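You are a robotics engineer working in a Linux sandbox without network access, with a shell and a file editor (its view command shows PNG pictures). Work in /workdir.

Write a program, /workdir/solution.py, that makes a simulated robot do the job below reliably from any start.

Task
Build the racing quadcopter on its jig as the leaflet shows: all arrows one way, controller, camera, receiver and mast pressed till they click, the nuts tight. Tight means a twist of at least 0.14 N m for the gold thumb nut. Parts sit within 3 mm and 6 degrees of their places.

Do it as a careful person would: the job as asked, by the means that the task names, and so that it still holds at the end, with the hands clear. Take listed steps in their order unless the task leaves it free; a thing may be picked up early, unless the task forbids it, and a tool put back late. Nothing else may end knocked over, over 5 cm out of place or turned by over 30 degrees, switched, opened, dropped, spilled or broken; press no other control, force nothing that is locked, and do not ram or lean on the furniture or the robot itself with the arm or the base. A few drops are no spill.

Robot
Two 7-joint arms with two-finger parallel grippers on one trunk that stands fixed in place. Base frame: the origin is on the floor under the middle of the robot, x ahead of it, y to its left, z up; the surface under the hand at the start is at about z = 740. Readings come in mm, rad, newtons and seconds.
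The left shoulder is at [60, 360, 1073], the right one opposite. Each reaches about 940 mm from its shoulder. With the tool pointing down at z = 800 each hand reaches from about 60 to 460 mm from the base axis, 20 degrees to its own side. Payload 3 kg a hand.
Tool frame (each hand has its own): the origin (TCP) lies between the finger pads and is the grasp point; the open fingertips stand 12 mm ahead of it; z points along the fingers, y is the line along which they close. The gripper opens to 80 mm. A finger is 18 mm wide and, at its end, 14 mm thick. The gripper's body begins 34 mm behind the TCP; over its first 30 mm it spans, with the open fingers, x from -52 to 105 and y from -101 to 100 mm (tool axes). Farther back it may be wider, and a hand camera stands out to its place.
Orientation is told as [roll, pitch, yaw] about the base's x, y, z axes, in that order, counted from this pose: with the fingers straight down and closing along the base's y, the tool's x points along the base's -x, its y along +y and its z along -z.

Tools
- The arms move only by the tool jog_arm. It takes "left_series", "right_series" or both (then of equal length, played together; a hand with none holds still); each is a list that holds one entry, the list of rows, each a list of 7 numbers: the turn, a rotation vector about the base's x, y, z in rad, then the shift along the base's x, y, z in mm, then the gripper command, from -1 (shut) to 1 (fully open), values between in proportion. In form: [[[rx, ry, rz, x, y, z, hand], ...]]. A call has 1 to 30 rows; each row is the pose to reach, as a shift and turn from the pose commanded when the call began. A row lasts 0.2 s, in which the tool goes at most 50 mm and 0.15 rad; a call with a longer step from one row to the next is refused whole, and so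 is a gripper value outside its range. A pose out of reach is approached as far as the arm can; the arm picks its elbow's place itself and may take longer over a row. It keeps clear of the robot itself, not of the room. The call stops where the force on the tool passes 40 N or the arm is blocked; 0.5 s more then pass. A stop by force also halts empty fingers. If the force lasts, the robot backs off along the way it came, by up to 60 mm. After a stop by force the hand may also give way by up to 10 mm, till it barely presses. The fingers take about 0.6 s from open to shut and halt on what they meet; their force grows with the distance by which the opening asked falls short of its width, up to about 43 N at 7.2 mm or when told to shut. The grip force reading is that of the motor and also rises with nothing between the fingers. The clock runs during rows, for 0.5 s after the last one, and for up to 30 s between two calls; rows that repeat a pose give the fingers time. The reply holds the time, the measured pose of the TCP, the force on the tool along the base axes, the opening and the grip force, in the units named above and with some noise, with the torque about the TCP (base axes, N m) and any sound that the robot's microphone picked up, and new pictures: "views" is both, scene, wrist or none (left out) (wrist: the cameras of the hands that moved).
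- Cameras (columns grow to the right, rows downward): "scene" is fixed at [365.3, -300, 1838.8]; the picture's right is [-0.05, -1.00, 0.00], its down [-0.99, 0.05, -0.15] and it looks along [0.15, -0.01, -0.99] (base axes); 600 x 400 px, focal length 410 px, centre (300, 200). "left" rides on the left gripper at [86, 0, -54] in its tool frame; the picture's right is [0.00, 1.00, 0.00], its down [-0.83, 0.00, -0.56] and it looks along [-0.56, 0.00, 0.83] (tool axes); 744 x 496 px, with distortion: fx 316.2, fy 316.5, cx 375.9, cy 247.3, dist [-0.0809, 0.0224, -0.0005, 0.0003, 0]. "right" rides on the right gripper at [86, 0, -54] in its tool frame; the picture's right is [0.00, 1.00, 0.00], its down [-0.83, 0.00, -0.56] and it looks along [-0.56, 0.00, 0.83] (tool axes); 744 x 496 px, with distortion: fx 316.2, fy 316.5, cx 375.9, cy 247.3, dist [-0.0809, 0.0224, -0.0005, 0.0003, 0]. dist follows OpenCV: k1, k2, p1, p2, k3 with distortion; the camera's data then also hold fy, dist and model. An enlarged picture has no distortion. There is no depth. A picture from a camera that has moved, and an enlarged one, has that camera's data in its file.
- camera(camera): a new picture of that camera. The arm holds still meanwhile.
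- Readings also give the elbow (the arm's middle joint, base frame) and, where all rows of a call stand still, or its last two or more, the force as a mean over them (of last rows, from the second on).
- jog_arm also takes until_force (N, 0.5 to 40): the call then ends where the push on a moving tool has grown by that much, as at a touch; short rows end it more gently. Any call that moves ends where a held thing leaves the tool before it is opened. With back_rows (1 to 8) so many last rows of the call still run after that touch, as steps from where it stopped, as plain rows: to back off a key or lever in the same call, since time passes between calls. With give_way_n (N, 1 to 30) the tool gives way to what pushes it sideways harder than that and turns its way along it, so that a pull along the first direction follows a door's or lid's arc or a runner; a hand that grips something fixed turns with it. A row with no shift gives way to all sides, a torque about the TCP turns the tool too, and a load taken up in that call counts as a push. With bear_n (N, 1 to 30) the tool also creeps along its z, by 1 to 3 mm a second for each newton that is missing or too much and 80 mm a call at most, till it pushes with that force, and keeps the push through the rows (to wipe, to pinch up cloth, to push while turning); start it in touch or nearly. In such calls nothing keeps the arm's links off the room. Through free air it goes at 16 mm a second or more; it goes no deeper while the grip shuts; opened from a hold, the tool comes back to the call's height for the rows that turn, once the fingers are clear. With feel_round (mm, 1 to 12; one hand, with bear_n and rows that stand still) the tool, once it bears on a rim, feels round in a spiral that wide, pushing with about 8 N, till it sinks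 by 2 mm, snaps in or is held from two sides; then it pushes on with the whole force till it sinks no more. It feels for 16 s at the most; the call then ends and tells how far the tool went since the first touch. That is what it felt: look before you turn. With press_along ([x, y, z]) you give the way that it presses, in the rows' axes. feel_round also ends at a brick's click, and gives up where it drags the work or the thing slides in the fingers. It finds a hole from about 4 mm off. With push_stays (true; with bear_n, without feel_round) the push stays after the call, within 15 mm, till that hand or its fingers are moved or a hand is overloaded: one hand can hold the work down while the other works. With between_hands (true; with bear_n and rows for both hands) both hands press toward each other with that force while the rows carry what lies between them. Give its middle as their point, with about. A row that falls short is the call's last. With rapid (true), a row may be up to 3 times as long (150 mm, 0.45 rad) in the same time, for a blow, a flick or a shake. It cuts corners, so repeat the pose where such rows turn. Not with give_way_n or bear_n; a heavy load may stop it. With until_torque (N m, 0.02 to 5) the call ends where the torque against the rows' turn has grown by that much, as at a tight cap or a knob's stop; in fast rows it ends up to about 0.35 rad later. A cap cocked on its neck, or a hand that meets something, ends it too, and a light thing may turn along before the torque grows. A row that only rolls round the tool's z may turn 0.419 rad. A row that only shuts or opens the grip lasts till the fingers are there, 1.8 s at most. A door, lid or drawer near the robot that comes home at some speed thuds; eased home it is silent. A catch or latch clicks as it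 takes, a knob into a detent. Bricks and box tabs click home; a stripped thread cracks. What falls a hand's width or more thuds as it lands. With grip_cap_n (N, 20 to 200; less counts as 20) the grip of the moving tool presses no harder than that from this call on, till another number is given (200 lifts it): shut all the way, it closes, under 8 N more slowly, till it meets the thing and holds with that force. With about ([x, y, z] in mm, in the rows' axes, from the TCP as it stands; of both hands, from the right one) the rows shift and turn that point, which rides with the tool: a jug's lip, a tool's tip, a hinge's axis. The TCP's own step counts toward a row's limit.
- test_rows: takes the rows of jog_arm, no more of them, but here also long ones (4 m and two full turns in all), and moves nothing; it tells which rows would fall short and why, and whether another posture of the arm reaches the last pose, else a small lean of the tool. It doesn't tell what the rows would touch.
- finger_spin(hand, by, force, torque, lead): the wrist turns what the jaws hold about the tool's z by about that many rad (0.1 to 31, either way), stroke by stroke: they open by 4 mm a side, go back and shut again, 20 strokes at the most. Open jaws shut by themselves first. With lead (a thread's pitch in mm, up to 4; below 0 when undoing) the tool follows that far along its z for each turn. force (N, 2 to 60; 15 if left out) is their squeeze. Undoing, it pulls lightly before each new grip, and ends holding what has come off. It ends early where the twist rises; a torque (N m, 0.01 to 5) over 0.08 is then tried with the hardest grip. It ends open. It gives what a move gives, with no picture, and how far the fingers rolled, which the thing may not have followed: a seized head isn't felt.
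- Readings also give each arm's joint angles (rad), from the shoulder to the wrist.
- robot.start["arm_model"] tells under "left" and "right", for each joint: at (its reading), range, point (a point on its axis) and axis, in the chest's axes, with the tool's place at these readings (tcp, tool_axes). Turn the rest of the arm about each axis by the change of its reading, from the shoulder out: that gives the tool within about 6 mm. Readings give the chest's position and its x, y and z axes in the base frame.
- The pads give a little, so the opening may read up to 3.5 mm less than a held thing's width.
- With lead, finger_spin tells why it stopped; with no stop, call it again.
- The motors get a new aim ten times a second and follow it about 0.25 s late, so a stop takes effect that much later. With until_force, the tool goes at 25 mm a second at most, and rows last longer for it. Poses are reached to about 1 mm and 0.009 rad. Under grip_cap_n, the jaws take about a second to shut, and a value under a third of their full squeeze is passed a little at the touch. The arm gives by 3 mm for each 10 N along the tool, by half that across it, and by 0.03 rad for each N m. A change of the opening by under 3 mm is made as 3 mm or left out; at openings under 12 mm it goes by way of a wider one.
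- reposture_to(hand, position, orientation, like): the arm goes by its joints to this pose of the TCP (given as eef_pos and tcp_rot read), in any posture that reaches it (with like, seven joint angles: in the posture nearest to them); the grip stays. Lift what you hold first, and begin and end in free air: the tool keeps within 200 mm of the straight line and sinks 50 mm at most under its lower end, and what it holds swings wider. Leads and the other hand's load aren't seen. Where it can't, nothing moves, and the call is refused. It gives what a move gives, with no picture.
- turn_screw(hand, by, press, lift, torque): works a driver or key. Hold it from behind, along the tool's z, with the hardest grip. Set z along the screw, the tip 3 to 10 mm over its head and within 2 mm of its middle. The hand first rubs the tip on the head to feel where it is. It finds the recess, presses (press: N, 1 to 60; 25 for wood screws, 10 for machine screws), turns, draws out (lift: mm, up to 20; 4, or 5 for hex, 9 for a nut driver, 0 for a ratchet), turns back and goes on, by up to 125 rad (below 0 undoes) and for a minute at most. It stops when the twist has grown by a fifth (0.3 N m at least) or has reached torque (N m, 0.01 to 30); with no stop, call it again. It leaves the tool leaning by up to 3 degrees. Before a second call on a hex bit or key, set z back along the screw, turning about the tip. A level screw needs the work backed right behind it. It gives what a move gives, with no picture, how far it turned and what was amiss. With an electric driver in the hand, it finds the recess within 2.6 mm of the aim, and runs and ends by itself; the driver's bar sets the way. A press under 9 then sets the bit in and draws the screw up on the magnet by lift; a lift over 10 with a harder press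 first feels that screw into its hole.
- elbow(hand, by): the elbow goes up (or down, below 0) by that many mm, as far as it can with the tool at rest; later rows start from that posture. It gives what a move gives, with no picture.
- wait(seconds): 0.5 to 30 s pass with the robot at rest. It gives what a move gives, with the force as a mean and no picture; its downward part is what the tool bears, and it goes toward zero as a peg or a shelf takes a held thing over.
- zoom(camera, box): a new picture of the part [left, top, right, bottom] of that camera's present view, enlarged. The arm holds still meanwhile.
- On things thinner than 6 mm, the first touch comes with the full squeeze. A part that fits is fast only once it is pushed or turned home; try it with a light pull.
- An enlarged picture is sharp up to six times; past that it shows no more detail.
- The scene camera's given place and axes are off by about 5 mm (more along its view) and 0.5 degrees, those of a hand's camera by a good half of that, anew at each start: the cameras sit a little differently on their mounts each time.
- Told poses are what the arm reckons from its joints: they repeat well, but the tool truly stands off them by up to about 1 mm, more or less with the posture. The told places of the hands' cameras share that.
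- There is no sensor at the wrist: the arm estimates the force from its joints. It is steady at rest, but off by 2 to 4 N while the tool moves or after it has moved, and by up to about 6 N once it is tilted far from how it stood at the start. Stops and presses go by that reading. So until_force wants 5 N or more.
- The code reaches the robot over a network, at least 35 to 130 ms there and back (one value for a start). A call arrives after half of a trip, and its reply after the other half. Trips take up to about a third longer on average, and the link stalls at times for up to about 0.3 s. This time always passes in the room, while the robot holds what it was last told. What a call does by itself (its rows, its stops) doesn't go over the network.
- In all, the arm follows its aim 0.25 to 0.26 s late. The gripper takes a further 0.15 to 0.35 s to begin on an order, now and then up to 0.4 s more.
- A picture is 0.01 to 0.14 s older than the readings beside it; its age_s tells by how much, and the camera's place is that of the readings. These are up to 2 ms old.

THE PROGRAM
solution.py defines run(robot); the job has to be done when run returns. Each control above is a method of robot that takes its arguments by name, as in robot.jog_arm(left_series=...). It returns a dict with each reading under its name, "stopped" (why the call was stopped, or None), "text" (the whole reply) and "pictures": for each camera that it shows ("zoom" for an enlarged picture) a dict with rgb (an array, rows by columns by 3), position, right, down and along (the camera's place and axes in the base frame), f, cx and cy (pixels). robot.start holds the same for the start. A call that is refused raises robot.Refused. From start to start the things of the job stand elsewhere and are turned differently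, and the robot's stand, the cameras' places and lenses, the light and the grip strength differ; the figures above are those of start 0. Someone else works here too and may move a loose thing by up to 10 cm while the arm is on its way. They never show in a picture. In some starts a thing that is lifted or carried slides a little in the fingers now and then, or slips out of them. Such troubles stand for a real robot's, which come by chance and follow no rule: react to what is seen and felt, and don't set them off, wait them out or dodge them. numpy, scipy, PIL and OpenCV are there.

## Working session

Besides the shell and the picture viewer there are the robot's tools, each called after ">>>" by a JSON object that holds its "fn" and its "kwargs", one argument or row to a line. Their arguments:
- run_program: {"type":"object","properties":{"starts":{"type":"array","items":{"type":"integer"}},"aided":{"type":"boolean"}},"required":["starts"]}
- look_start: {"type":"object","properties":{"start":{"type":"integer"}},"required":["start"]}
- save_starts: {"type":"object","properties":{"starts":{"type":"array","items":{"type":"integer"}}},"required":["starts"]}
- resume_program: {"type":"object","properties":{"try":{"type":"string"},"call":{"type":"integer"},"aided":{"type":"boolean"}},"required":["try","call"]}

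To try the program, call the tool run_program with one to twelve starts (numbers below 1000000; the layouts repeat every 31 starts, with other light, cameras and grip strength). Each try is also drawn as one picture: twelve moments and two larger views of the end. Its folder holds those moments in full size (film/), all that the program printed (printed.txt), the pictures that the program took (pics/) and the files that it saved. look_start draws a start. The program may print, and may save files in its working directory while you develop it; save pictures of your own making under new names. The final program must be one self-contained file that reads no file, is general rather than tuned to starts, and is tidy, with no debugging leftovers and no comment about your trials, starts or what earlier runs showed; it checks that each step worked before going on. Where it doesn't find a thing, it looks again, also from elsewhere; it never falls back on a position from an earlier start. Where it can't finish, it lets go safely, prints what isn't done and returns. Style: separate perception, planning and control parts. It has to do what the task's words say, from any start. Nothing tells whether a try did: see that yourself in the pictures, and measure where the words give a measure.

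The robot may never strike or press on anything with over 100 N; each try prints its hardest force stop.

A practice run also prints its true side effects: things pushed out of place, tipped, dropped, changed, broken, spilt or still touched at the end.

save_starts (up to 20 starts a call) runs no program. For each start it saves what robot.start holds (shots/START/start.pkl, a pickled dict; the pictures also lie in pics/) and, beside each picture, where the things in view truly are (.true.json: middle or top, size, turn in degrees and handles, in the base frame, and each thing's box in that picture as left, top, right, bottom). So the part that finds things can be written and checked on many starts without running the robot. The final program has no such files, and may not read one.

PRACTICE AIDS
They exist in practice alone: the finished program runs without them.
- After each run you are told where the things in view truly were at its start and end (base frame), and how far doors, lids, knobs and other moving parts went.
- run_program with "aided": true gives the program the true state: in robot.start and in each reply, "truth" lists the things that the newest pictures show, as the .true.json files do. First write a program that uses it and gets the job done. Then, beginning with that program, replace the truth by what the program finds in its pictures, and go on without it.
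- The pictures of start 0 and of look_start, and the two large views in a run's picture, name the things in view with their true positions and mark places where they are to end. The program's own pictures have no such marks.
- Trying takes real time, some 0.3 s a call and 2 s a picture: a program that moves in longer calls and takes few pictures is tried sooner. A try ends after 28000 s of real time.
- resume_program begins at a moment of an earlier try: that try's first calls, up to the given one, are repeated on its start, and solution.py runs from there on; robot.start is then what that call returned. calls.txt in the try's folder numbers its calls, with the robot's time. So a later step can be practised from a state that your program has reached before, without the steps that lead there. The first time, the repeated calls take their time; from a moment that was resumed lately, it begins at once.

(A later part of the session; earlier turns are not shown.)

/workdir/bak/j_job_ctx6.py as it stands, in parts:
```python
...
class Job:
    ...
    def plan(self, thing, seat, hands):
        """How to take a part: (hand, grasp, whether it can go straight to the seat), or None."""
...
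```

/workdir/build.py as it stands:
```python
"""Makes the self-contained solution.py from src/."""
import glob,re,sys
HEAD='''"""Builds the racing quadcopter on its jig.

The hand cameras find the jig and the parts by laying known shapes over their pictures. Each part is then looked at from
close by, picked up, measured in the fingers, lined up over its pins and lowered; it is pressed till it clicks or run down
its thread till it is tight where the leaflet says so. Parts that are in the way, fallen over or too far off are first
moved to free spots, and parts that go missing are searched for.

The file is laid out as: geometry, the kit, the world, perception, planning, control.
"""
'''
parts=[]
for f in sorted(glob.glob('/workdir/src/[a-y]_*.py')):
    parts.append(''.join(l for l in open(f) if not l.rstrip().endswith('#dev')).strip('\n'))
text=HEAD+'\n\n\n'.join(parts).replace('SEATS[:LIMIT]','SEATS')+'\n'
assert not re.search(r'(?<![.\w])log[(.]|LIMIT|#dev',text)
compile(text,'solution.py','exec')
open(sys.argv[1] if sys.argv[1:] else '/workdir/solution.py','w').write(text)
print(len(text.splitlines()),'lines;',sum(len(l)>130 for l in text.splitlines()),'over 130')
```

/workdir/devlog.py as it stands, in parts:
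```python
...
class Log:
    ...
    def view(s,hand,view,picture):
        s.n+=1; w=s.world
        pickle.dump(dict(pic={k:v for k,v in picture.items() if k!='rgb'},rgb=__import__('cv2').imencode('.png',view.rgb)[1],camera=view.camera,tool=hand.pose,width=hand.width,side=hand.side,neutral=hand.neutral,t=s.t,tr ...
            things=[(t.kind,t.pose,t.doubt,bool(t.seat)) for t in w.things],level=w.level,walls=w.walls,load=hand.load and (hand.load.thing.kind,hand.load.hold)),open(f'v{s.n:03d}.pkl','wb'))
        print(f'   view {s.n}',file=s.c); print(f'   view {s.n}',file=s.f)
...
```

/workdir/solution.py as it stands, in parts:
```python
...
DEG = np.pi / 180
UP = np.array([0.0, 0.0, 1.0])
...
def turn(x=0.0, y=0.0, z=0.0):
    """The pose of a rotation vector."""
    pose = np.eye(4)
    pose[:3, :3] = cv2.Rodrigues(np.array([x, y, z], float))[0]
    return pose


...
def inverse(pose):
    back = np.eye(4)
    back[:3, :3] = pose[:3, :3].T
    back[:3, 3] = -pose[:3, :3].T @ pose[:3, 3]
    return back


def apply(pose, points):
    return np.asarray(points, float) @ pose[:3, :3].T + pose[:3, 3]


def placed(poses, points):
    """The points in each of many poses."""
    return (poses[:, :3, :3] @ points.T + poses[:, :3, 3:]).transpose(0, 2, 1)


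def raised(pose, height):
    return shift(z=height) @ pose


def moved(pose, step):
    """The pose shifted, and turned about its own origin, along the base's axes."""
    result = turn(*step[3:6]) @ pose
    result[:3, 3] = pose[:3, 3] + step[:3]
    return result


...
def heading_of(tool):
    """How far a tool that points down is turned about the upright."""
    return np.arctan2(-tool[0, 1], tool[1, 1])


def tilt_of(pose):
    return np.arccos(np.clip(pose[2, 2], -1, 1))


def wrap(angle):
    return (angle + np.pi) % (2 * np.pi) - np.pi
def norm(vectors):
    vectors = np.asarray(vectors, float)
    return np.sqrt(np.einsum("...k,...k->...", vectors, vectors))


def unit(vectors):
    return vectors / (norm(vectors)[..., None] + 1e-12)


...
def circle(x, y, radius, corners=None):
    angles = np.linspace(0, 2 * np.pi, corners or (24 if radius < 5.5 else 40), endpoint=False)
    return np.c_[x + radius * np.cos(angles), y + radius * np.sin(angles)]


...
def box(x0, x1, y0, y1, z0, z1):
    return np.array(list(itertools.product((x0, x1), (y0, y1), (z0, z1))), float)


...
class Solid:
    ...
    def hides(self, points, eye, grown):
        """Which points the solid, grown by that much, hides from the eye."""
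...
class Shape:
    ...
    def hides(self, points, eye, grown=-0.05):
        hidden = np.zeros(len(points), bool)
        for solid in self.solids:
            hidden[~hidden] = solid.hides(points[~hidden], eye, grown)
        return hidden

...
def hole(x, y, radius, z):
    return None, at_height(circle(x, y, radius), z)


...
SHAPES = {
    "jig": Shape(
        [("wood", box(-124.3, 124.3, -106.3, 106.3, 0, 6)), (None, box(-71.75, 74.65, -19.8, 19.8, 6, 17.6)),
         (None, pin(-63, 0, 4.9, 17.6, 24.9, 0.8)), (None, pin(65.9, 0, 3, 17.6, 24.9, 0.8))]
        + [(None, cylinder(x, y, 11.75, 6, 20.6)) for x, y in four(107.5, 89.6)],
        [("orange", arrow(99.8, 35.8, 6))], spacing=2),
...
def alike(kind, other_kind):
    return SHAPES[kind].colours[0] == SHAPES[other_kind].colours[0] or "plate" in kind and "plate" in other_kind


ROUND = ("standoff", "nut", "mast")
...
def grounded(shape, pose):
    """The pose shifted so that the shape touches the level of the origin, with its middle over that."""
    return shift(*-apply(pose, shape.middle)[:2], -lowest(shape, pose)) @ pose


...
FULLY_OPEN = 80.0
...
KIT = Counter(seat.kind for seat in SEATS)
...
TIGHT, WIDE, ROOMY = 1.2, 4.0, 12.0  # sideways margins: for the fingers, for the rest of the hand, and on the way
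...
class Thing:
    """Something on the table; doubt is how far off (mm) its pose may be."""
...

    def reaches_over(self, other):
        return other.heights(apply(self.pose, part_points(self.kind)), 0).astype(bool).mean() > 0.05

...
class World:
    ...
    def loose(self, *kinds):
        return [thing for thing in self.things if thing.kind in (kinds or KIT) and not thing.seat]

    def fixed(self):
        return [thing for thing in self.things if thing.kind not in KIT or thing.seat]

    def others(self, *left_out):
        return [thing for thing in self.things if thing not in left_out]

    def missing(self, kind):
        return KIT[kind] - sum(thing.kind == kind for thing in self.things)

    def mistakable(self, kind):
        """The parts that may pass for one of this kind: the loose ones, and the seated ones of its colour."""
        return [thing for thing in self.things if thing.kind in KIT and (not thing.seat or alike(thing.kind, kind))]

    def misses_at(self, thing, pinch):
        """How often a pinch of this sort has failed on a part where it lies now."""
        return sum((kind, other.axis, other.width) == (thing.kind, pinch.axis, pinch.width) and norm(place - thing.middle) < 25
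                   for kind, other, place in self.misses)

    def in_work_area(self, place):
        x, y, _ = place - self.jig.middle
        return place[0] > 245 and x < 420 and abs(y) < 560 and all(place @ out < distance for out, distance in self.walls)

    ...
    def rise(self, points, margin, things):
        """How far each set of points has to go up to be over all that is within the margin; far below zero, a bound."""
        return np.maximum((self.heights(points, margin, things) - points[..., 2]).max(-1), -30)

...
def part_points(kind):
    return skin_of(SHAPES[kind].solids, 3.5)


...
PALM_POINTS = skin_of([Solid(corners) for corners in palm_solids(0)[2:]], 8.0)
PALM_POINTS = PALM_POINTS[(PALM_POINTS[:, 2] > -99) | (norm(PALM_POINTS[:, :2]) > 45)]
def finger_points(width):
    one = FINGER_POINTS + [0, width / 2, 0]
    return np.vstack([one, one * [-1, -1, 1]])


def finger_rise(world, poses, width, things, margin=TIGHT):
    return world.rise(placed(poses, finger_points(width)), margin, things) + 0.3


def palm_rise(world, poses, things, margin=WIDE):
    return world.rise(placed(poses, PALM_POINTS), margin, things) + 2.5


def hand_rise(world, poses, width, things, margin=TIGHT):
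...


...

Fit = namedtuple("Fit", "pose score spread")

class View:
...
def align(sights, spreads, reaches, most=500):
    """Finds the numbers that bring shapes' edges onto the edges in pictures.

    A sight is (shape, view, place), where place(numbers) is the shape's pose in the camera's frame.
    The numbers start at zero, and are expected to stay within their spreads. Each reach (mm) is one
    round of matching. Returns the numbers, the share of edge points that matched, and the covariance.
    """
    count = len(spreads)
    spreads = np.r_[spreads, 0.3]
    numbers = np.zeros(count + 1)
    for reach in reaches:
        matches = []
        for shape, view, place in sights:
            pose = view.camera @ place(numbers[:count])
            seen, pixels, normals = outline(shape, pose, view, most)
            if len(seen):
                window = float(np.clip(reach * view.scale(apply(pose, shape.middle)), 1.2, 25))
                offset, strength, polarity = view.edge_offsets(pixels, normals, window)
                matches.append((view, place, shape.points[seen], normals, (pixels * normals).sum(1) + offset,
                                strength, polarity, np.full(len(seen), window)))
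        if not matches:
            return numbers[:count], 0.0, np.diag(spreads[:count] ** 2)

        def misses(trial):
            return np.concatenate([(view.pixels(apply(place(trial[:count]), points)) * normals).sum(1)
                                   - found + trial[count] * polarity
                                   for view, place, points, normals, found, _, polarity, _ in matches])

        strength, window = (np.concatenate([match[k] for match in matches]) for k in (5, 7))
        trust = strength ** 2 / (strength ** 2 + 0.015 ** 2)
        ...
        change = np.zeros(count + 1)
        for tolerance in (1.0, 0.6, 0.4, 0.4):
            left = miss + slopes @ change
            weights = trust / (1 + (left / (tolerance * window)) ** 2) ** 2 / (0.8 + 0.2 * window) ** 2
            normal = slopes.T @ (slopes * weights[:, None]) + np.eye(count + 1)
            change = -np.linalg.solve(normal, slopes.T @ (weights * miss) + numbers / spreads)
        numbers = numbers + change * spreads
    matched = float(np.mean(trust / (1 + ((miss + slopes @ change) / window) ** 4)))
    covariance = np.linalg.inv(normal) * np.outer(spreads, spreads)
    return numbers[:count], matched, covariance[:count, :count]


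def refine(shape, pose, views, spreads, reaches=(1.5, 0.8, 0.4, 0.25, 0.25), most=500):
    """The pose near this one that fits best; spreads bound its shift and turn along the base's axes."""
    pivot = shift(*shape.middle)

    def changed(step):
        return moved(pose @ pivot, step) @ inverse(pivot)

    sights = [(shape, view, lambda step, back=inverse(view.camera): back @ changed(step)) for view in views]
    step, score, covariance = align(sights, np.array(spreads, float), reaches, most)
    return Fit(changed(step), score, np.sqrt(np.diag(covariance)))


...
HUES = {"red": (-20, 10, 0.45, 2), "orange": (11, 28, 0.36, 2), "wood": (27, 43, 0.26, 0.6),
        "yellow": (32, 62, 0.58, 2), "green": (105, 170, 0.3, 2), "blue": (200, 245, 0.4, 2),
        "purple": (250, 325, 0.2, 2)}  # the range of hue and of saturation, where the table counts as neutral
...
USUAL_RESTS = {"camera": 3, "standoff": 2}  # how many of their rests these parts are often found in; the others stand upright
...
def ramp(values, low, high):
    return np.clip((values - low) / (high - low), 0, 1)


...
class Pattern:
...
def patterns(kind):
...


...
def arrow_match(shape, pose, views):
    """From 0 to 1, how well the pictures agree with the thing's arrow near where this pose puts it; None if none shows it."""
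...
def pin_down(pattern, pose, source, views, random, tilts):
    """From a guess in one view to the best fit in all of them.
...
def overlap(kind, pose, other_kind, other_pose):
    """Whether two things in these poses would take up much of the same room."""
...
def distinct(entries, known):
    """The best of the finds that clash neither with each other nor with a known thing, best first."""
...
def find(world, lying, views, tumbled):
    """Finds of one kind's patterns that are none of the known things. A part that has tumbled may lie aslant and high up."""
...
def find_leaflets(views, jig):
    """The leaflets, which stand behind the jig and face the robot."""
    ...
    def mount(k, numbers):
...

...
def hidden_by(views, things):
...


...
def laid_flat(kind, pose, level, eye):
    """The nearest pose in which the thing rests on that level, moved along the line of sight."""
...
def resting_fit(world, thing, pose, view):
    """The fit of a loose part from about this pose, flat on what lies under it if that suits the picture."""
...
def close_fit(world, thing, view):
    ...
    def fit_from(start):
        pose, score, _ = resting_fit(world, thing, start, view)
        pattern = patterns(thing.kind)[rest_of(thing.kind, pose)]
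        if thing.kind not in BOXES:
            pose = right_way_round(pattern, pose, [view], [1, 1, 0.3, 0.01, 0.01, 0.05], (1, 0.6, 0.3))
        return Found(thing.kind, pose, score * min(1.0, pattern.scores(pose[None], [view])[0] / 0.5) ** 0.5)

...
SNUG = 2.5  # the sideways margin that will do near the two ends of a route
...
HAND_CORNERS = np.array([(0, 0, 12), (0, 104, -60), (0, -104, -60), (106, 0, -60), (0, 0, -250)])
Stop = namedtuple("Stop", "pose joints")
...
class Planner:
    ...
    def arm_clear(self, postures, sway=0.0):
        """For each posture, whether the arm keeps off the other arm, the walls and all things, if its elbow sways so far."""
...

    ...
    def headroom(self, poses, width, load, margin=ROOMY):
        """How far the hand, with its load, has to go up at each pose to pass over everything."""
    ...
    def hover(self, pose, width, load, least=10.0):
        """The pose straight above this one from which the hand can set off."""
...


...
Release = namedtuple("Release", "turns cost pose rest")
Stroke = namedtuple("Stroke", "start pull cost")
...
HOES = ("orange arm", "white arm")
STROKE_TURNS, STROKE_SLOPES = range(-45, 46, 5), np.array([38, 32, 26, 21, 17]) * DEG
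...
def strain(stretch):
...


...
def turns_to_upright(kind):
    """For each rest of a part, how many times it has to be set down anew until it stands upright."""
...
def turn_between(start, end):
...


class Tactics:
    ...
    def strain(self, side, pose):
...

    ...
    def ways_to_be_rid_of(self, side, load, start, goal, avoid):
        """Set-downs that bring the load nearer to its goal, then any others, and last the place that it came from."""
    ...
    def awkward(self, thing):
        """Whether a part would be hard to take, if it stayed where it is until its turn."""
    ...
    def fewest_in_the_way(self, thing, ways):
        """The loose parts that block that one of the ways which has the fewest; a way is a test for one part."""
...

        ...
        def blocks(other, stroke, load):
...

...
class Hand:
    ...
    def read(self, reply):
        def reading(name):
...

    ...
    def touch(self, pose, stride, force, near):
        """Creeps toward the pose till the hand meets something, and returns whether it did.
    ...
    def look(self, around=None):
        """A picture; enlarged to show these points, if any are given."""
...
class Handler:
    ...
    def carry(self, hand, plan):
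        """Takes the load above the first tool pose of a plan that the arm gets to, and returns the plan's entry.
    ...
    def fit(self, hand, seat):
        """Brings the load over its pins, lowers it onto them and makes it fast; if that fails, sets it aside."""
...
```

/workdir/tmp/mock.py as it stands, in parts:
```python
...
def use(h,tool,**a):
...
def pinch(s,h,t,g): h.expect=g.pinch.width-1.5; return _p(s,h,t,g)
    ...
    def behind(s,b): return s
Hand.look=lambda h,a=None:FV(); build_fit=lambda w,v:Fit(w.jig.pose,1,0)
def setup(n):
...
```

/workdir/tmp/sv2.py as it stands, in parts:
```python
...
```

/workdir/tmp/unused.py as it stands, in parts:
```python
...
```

```bash
cd /workdir && cp -r src bak/src_prewrap && cat > tmp/wrap.py <<'EOF'
import glob
R={
'a174':'''            between = [pairs[:, 0] + share * (pairs[:, 1] - pairs[:, 0]) for share in (0.3, 0.7)]
            self.rims = np.vstack([corners] + between)''',
'b33':'''                 [hole(0, 0, 2.7, 5), hole(-15, 0, 1.75, 5)]
                 + [hole(96 + x, y, 2.55, 24) for x, y in circle(0, 0, 8.5, 6)])''',
'b121':'''        axis = unit(axis) if axis.any() else np.array([1.0, 0, 0])
        poses.append(grounded(shape, turn(*axis * np.arccos(-down[2]))))''',
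'c81':'''        return sum((kind, other.axis, other.width) == (thing.kind, pinch.axis, pinch.width)
                   and norm(place - thing.middle) < 25''',
'c86':'''        within_walls = all(place @ out < distance for out, distance in self.walls)
        return within_walls and place[0] > 245 and x < 420 and abs(y) < 560''',
'e16':'''USUAL_RESTS = {"camera": 3, "standoff": 2}  # in how many of their rests these often lie; other parts stand upright''',
'e43':'''        small, pale = (cv2.resize(layer, None, fx=0.125, fy=0.125, interpolation=cv2.INTER_AREA)
                       for layer in (value, saturation))''',
'e52':'''        maps = [ramp(hue, low - 3, low + 2) * ramp(hue, high + 3, high - 2)
                * ramp(saturation, least - 0.08, least + 0.06) * ramp(saturation, most + 0.06, most - 0.06) * tinted''',
'e53':'''                for low, high, least, most in HUES.values()]''',
'e84':'''                rim = np.argwhere((depth >= least) & (inside < least + 2.5))
                cells = np.vstack([cells, random.permutation(rim)[:26]])''',
'e142':'''                    apart = norm((poses - poses[best])[:, :3] @ np.r_[self.shape.middle, 1])
                    scores = scores * (apart > self.shape.radius)''',
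'e186':'''    """From 0 to 1, how well the pictures show the thing's arrow near where this pose puts it; None if out of view."""''',
'e207':'''        best = int(np.argmax([arrow_match(shape, pose, views) or 0.7]
                             + [arrow_match(shape, twin, views) or 0.35 for twin in twins]))''',
'e246':'''    apart = norm(apply(back, small.middle) - large.middle)
    if other_kind in KIT and small.radius > 0.7 * large.radius and apart < min(small.radius * 0.6, 16):''',
'e287':'''    """Finds of one kind's patterns that are none of the known things. A tumbled part may lie aslant and high up."""''',
'e297':'''        if (repeats >= 1 + (not any(overlap(kind, pose, kind, entry.pose) for entry in sure))
                or not world.in_work_area(middle)''',
'e309':'''            entry = max(pin_down(pattern, pose, view, views, world.random, [0]),
                        entry._replace(score=entry.score - 0.1), key=lambda option: option.score)''',
'e310':None,
'f31':'''    sights += [(SHAPES["jig"], view,
                lambda numbers, k=k, tool=tool: inverse(tool @ mount(k, numbers)) @ moved(jig, numbers))''',
'f44':'''    for entry in find_leaflets(views, world.jig.pose):
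        world.things.append(Thing("leaflet", entry.pose, 2 + 30 * (entry.score < 0.55)))''',
'f65':'''    views = hidden_by(views, [thing for thing in world.things
                              if thing.kind == "leaflet" or "plate" in thing.kind and not thing.seat])''',
'f68':'''            own = hidden_by(views, [thing for thing in world.mistakable(kind)
                                    if "plate" not in kind and alike(thing.kind, kind)])''',
'f69':'''            count, usual = world.missing(kind), patterns(kind)[:USUAL_RESTS.get(kind, 1)]
            known = [thing for thing in world.things if thing.kind not in KIT] + world.mistakable(kind)''',
'f70':'''            entries = distinct(find(world, usual, own, False), known) if count else []''',
'f72':'''                entries += [entry for pattern in patterns(kind) for entry in find(world, [pattern], own, True)]
                entries = distinct(entries, known)''',
'f77':'''                    overhead = entry.pose[:3, 3] + 1e4 * UP
                    pose = laid_flat(kind, entry.pose, world.level, overhead) if sunk else entry.pose''',
'f97':'''    heights = np.nan_to_num(heights, nan=5).astype(np.float32)
    heights = cv2.morphologyEx(heights, cv2.MORPH_OPEN, np.ones((2, 2), np.uint8))''',
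'f125':'''                    (1.5, 0.8, 0.4, 0.3), 300)
             for level in {world.level, *np.percentile(under, (30, 80), method="nearest")}]''',
'f175':'''    """The jig with parts on these seats, as one shape. The motor arms' ends have too much play to go by."""''',
'f202':'''    turned = norm(off[3:5 if seat.kind in ROUND else 6])
    return arrow_seen and fit.score > 0.45 and norm(off[:3]) < 2.5 and turned < 5 * DEG''',
'f207':'''    tall = [other for other in world.others(thing, world.jig)
            if other.high[2] > thing.high[2] and other.shape.radius > 50]''',
'g9':'''BALL_SWAYS = np.array([1, 1, 0.5, 0.5, 0.1, 0.1, 0.1, 1, 1, 0.8, 0.6, 0, 0, 0])  # how much each moves with the elbow''',
'g13':'''    """Of the seven joints, the third swivels the elbow; it is chosen, and the others follow from the tool's pose."""''',
'g76':'''        """For each posture, the middles of balls that cover the arm from the elbow on; the last three, the hand."""''',
'g83':'''        hand = placed(tools, np.array([(0, -55, -60), (0, 55, -60), (65, 0, -60)]))
        return np.concatenate([np.stack(middles, 1), hand], 1)''',
'h34':'''        """For each posture, whether the arm keeps off the other arm, walls and things if its elbow sways so far."""''',
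'h72':'''        stops = [Stop(pose, joints)]
        offsets = [(0, 0), 0.4 * to_hub, to_hub] + [0.16 * inward] * int(norm(inward) > 650)''',
'h94':'''        from_ends = [norm((corners - apply(end, HAND_CORNERS[:4]))[..., :2]).max(1) for end in ends]
        far = poses[np.min(from_ends, axis=0) > 45]''',
'h103':'''        cramped = self.headroom([stop.pose for stop in stops], width, load, SNUG) > -2
        times[:, ~self.arm_clear(postures) | cramped] = np.inf''',
'i44':'''    """Pinches along level lines: across a motor arm's bar, or any way through a small part that isn't round from above.''',
'i76':'''        shut = np.maximum(finger_rise(world, poses, pinch.width, things) + spare,
                          palm_rise(world, poses, things + [thing]))''',
'i167':'''                found.append(Release(turns_to_upright(kind)[number], price + 4 * lean + drop / 3,
                                     raised(pose, level + drop), laid_flat(kind, rest, level, 1e4 * UP)))''',
'i168':None,
'i182':'''    cost = (-np.minimum(room - 0.8 * thing.shape.radius, 40) / 12
            + np.maximum(reach.max(0) - 660, 0) / 30 + np.maximum(420 - reach.min(0), 0) / 30''',
'i211':'''    """Poses of a motor arm whose end dips behind a part, for a pull about that way: (cost, pose, turn from there)."""''',
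'i220':'''        heights = {max(top - dip, min(2.5, top / 2)) for dip in (4, 9, 50)}
        for slope, height in itertools.product(STROKE_SLOPES, heights):''',
'i232':'''        track = points[:, :2] + distances[:, None, None] * way[:2]
        free = world.heights(track, WIDE, things).max(1) < target.low[2] + 2''',
'i239':'''            if norm(pull) > 35:
                options.append(Stroke(start, pull, cost + strain(stretch) + abs(veer) / 30 - norm(pull) / 40))''',
'i242':'''        return ((hand_rise(world, tools, load.pinch.width, things, WIDE) < -2)
                & (world.rise(placed(tools, bar), WIDE, things) < -1))''',
'j50':'''        options.sort(key=lambda option: option[0] + 0.1 * turn_between(start, option[1])
                     + 0.15 * abs(heading_of(option[1])))''',
'j64':'''        middles = [thing.middle for thing in [target] + self.world.loose() if thing.kind not in HOES]
        case = "stroke", len(self.world.fixed()), *np.round(np.ravel(middles) / 4)''',
'j65':None,
'j95':'''        """Tool poses at which to let go of the load, each with the part's pose then; if picky, nearer its goal."""''',
'j103':'''            tools = frames @ release.pose @ inverse(load.hold)
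            points = placed(frames @ release.rest, part_points(thing.kind))''',
'j158':'''        blockers = ([other for other in near if blocks(other)] for blocks in itertools.islice(ways, 25))
        return min(blockers, key=len, default=None)''',
'j170':'''            bar = apply(load.hold, part_points(load.thing.kind))
            hand = np.vstack([bar, finger_points(load.pinch.width), PALM_POINTS])''',
'j178':'''        ways = (functools.partial(blocks, stroke=stroke, load=load) for stroke, load in options)
        return self.fewest_in_the_way(target, ways)''',
'k81':'''            self.use("reposture_to", position=pose[:3, 3].tolist(), orientation=orientation.tolist(),
                     like=joints.tolist())''',
'k37':'''        self.joints, self.width = reading("joint angles"), float(reading("width"))
        self.force = reading("force")  #dev''',
'l27':'''        widths = [hand.width] if hand.load else [hand.width, (hand.width + FULLY_OPEN) / 2, FULLY_OPEN]''',
'l28':'''        heights = [planner.hover(hand.pose, width, hand.load, least)[2, 3] - hand.pose[2, 3] for width in widths]''',
'l33':'''        """Takes the hand to the first pose, in free air, in a stance that suits the rest. Returns whether it did."""''',
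'l91':'''                hidden = any(thing.hides(place + 15 * UP, eye) for thing in tall)''',
'l92':None,
'l160':'''            hints = [hint for hint in self.world.hints if hint.kind == kind]
            hint = max(hints, key=lambda hint: hint.score, default=None)''',
'l163':'''                self.world.hints = [other for other in self.world.hints
                                    if norm(other.pose[:3, 3] - hint.pose[:3, 3]) > 40]''',
'l169':'''            under = [thing for thing in self.world.fixed() if thing.kind != "leaflet"]
            top = self.world.heights(near[None, :2], ROOMY, under)''',
'l190':'''        """Finds a part afresh from several sides; what was known stands if that neither shows nor rules it out."""''',
'l202':'''        view = hand.look(np.vstack([thing.middle + box(-38, 38, -38, 38, 0, 0),
                                    apply(thing.pose, thing.shape.corners * 1.15)]))''',
'm47':'''        feel = ("plate" in thing.kind
                and finger_rise(self.world, grasp.pose[None], grasp.opening, self.world.others(thing))[0] > -1.5)''',
'm49':'''        if (hand.touch(raised(grasp.pose, 3), 5, 9, 0)
                or hand.touch(raised(grasp.pose, -4 * feel), 1.0, 5, height + 1.5)):''',
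'm76':'''        An entry is (tool pose, least height above it, anything else, later tool poses).
        The plan is made anew if the part slides.''',
'm92':'''        def plan():
            ways = self.tactics.ways_to_be_rid_of(hand.side, hand.load, hand.pose, goal, avoid)
            return ((tool, 10, pose) for tool, pose in ways)

        thing, entry = hand.load.thing, self.carry(hand, plan)''',
'm93':None,
'm127':'''        """Measures the load and the build in one picture from just over the pins. Returns the tool's pose to seat."""''',
'm141':'''        """Lowers the load over its pins, feeling round for them if allowed. Returns whether it went down."""''',
'm166':'''        """Lets the nut go on its stud, centres the fingers on it and runs it down. Returns whether it stayed on.''',
'm274':'''        """One step toward getting at a part: moves another aside, looks again, or draws it nearer with a motor arm."""''',
'm303':'''                      and (thing.reaches_over(self.world.jig) and thing.kind != seat.kind
                           or self.tactics.awkward(thing))]''',
'm321':'''            things = self.world.loose(seat.kind)
            things.sort(key=lambda thing: norm(thing.middle - home) + 60 * tried[thing])''',
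}
for f in glob.glob('src/*.py'):
    L=open(f).read().split('\n'); out=[]
    for i,l in enumerate(L,1):
        k=f[4]+str(i)
        if k in R:
            if len(l)<=120: print('short',k,l)
            if R[k] is not None: out.append(R[k])
        else: out.append(l)
    open(f,'w').write('\n'.join(out))
EOF
python3 tmp/wrap.py | cut -c1-170; python3 - <<'E'
import sys; sys.path.insert(0,'tmp'); from sub import sub
sub('a_','''def tilt_of(pose):
    return np.arccos(np.clip(pose[2, 2], -1, 1))


''','''def tilt_of(pose): return np.arccos(np.clip(pose[2, 2], -1, 1))  #dev
''')
sub('c_','''    def reaches_over(self, other):''','''    def hides(self, point, eye):
        back = inverse(self.pose)
        return self.shape.hides(apply(back, [point]), apply(back, eye), 8)[0]

    def reaches_over(self, other):''')
sub('c_','''                   and norm(place - thing.middle) < 25
                   for kind, other, place in self.misses)''','''                   and norm(place - thing.middle) < 25 for kind, other, place in self.misses)''')
sub('d_','''Fit = namedtuple("Fit", "pose score spread")''','''Fit = namedtuple("Fit", "pose score")''')
sub('d_','''Returns the numbers, the share of edge points that matched, and the covariance.''','''Returns the numbers and the share of edge points that matched.''')
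sub('d_','''return numbers[:count], 0.0, np.diag(spreads[:count] ** 2)''','''return numbers[:count], 0.0''')
sub('d_','''    covariance = np.linalg.inv(normal) * np.outer(spreads, spreads)
    return numbers[:count], matched, covariance[:count, :count]''','''    return numbers[:count], matched''')
sub('d_','''step, score, covariance = align(''','''step, score = align(''')
sub('d_','''Fit(changed(step), score, np.sqrt(np.diag(covariance)))''','''Fit(changed(step), score)''')
sub('f_','''pose, score, _ = resting_fit(''','''pose, score = resting_fit(''')
E
sed -i 's/Fit(w.jig.pose,1,0)/Fit(w.jig.pose,1)/' tmp/mock.py; grep -n "refine(\|Fit(" src/*.py | grep -v "\.pose\b" | cut -c1-150; python3 build.py; awk 'length>120' solution.py; python3 tmp/unused.py; diff -r bak/src_prewrap src | grep -c '^>'
```

```text
short k37         self.joints, self.width, self.force = reading("joint angles"), float(reading("width")), reading("force")
short j65                                                                      if thing.kind not in HOES]) / 4)
short e53                 * ramp(saturation, most + 0.06, most - 0.06) * tinted for low, high, least, most in HUES.values()]
short e310                         key=lambda option: option.score)
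short l27         heights = [planner.hover(hand.pose, width, hand.load, least)[2, 3] - hand.pose[2, 3]
short l92                              for thing in tall)
short m93             hand.side, hand.load, hand.pose, goal, avoid)))
short i168                                      laid_flat(kind, rest, level, 1e4 * UP)))
src/d_vision.py:188:def refine(shape, pose, views, spreads, reaches=(1.5, 0.8, 0.4, 0.25, 0.25), most=500):
src/d_vision.py:197:    return Fit(changed(step), score)
src/f_sense.py:20:    fit = refine(FINGERS, rough, [view], [2, 2, 2, 0.001, 0.001, 0.001], (1, 0.6, 0.4))
src/f_sense.py:126:    fits = [refine(shape, start, [view], [3, 3, 2.5, 0.1, 0.1, 0.1], reaches, 300)
src/f_sense.py:168:    best = refine(shape, load.hold, [view], [1.0, 0.3, 0.25, thin, 0.012, 0.008], (1.5, 0.8, 0.4, 0.25, 0.2))
src/f_sense.py:176:    slid = refine(shape, rough, [view], [2, 0.5, 2, 0.03, 0.06, 0.02], (1.5, 1, 0.6, 0.4, 0.25, 0.2))
src/f_sense.py:195:    near, far = (refine(shape, start, [view], [1, 1, 0.25, 0.001, 0.001, 0.005], (*wide, 0.8, 0.5, 0.3, 0.25), 2500)
src/f_sense.py:207:    fit = refine(shape, home, [view], bounds, (2,) + reaches)
2927 lines; 0 over 130
close by, picked up, measured in the fingers, lined up over its pins and lowered; it is pressed till it clicks or run down
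143
```

```bash
cd /workdir && export OMP_NUM_THREADS=1 && python3 - <<'E'
s=open('build.py').read()
a=s.index('The hand cameras'); b=s.index('The file is laid')
s=s[:a]+'''The hand cameras find the jig and the parts by laying known shapes over their pictures. Each part is then looked at
from close by, picked up, measured in the fingers, lined up over its pins and lowered; it is pressed till it clicks or
run down its thread till it is tight where the leaflet says so. Parts that are in the way, fallen over or too far off
are first moved to free spots, and parts that go missing are searched for.

'''+s[b:]
s=s.replace(">130","> 120").replace("over 130","over 120")
open('build.py','w').write(s)
E
python3 build.py; (timeout 500 python3 tmp/mock.py 2 6 11 15 20 23 > tmp/mockA.txt 2>&1 & timeout 500 python3 tmp/ev.py 3 10 > tmp/mockB.txt 2>&1; wait); cat tmp/mockA.txt | grep -o -E "^== [0-9]+|FAILED.*|sim [0-9]+ cpu [0-9]+|! .*|Error.*" | tr '\n' ' '; cut -c1-200 tmp/mockB.txt | tail; grep -n "#" solution.py | grep -v "# ====" | cut -c1-170 | head -70
```

```text
2927 lines; 0 over 120
== 2 sim 780 cpu 17 == 6 sim 906 cpu 28 == 11 sim 868 cpu 22 == 15 ! travel right no route [435. -15. 771.] [ 415. -135.  807.] sim 931 cpu 19 == 20 sim 768 cpu 17 == 23 sim 827 cpu 15 3 11s [] []
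10 10s ['OFF standoff [726.0, 248.0, 749.0] d4 tilt12 yaw0', 'OFF top plate [853.0, 219.0, 752.0] d7 tilt7 yaw0'] []
25:# Geometry (mm and rad; a pose is a 4 x 4 matrix)
292:# The kit. A part's frame has its origin on the underside, x along the arrow and z up.
378:                 [hole(0, 0, 2.8, z) for z in (12, 0)] * 3),  # the hole counts thrice, as the knurled rim tells little
392:FALLEN = {  # the directions, in a part's frame, that can point down when it does not stand upright
450:# A seat: where a part belongs in the jig's frame, how far above that its holes meet the pins, and how it is made fast.
462:# A pinch: a point between two faces, the line across them (None if the part is round there), their distance,
463:# how far past the point the fingertips should and must reach, and a cost. Those under 1 are firm enough for fitting.
464:# In a skew pinch the pads do not lie flat on faces, so the part may turn between them.
501:# The world: what stands where, and how high the hand has to be to clear it
504:TIGHT, WIDE, ROOMY = 1.2, 4.0, 12.0  # sideways margins: for the fingers, for the rest of the hand, and on the way
505:Load = namedtuple("Load", "thing hold pinch")  # a part in the hand, its pose in the tool's frame, and where it is held
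665:# Perception, part 1: pictures, and fitting a shape's edges to them
905:# Perception, part 2: finding things by their colours and edges
910:        "purple": (250, 325, 0.2, 2)}  # the range of hue and of saturation, where the table counts as neutral
915:TWINS = {  # the turns, in a thing's own frame, after which its outline is much the same
919:USUAL_RESTS = {"camera": 3, "standoff": 2}  # in how many of their rests these often lie; other parts stand upright
955:        saturation = saturation + 0.5 * ramp(value, 1.5, 1.9) * ramp(hue, 40, 45) * ramp(saturation, 0.2, 0.3)  # gleams
1309:            nearest = np.argmax(scores > 0.7 * scores.max())  # the edge's underside shows as a second line beyond it
1340:# Perception, part 3: keeping the world up to date from pictures
1343:SURE = 0.53  # the score from which a thing counts as seen
1344:FIRST_LOOK, SECOND_LOOK = 2.0, 1.5  # how far off (mm) a part may be after the survey, and after a search for it
1345:WALL_GAP = 19.0  # between the table and the walls
1506:    if load.pinch.axis is None and load.thing.kind not in ROUND:  # it may also have spun about the pin that is held
1560:# Planning, part 1: an arm's kinematics
1567:BALL_SWAYS = np.array([1, 1, 0.5, 0.5, 0.1, 0.1, 0.1, 1, 1, 0.8, 0.6, 0, 0, 0])  # how much each moves with the elbow
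1646:# Planning, part 2: routes through free air
1649:STRIDE, SWING = 46.0, 0.14  # the longest step and turn of one row
1650:SNUG = 2.5  # the sideways margin that will do near the two ends of a route
1788:# Planning, part 3: grasps, ways to let go, and strokes that draw a far part nearer
1794:LEANS = np.array([0, 15, -15, 28, -26, -34, 40, 49, 55]) * DEG  # about the closing line; above zero the camera goes up
1897:    if thing.kind == "standoff" and hold[2, 2] > 0:  # its two ends are alike
2045:# Planning, part 4: what to do next with a part.
2046:# A goal is what the part is wanted for: a seat to fill, or a far part to draw nearer with it.
2049:Move = namedtuple("Move", "side grasp direct")  # direct: in this grasp the part can serve its goal at once
2230:# Control, part 1: an arm with its gripper and camera
2233:GRIP_CAP = 60.0  # above the full squeeze; it only makes the fingers shut more gently
2362:# Control, part 2: moving the arms about, and looking for things
2365:STATIONS = {  # for each round of looking: the camera's place from the jig, how steeply it looks down, and its turn
2596:# Control, part 3: handling one part
2600:NUT_GRIP = 15.5  # how high over a nut's underside the tool stands to spin it
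2601:STANDS_PROUD = {None: 2.0, "click": 3.5, "thread": 6.2}  # how high over its seat a part may come to rest, by fastening
2602:NUDGES = (0.0, 0.0, 0.015, -0.015)  # how far the part is turned from where it seems to fit, at each try
2743:            if norm((hand.pose - tool)[:2, 3]) > 4.5:  # it slid off beside the pins
2812:# Control, part 4: the order of work
2815:TABLE_LEVEL = 740.0  # roughly; the jig's pictures tell it better
```

```bash
cd /workdir && cp solution.py bak/solution_034.py && cp -r src bak/src_034
```

```text
(no output)
```

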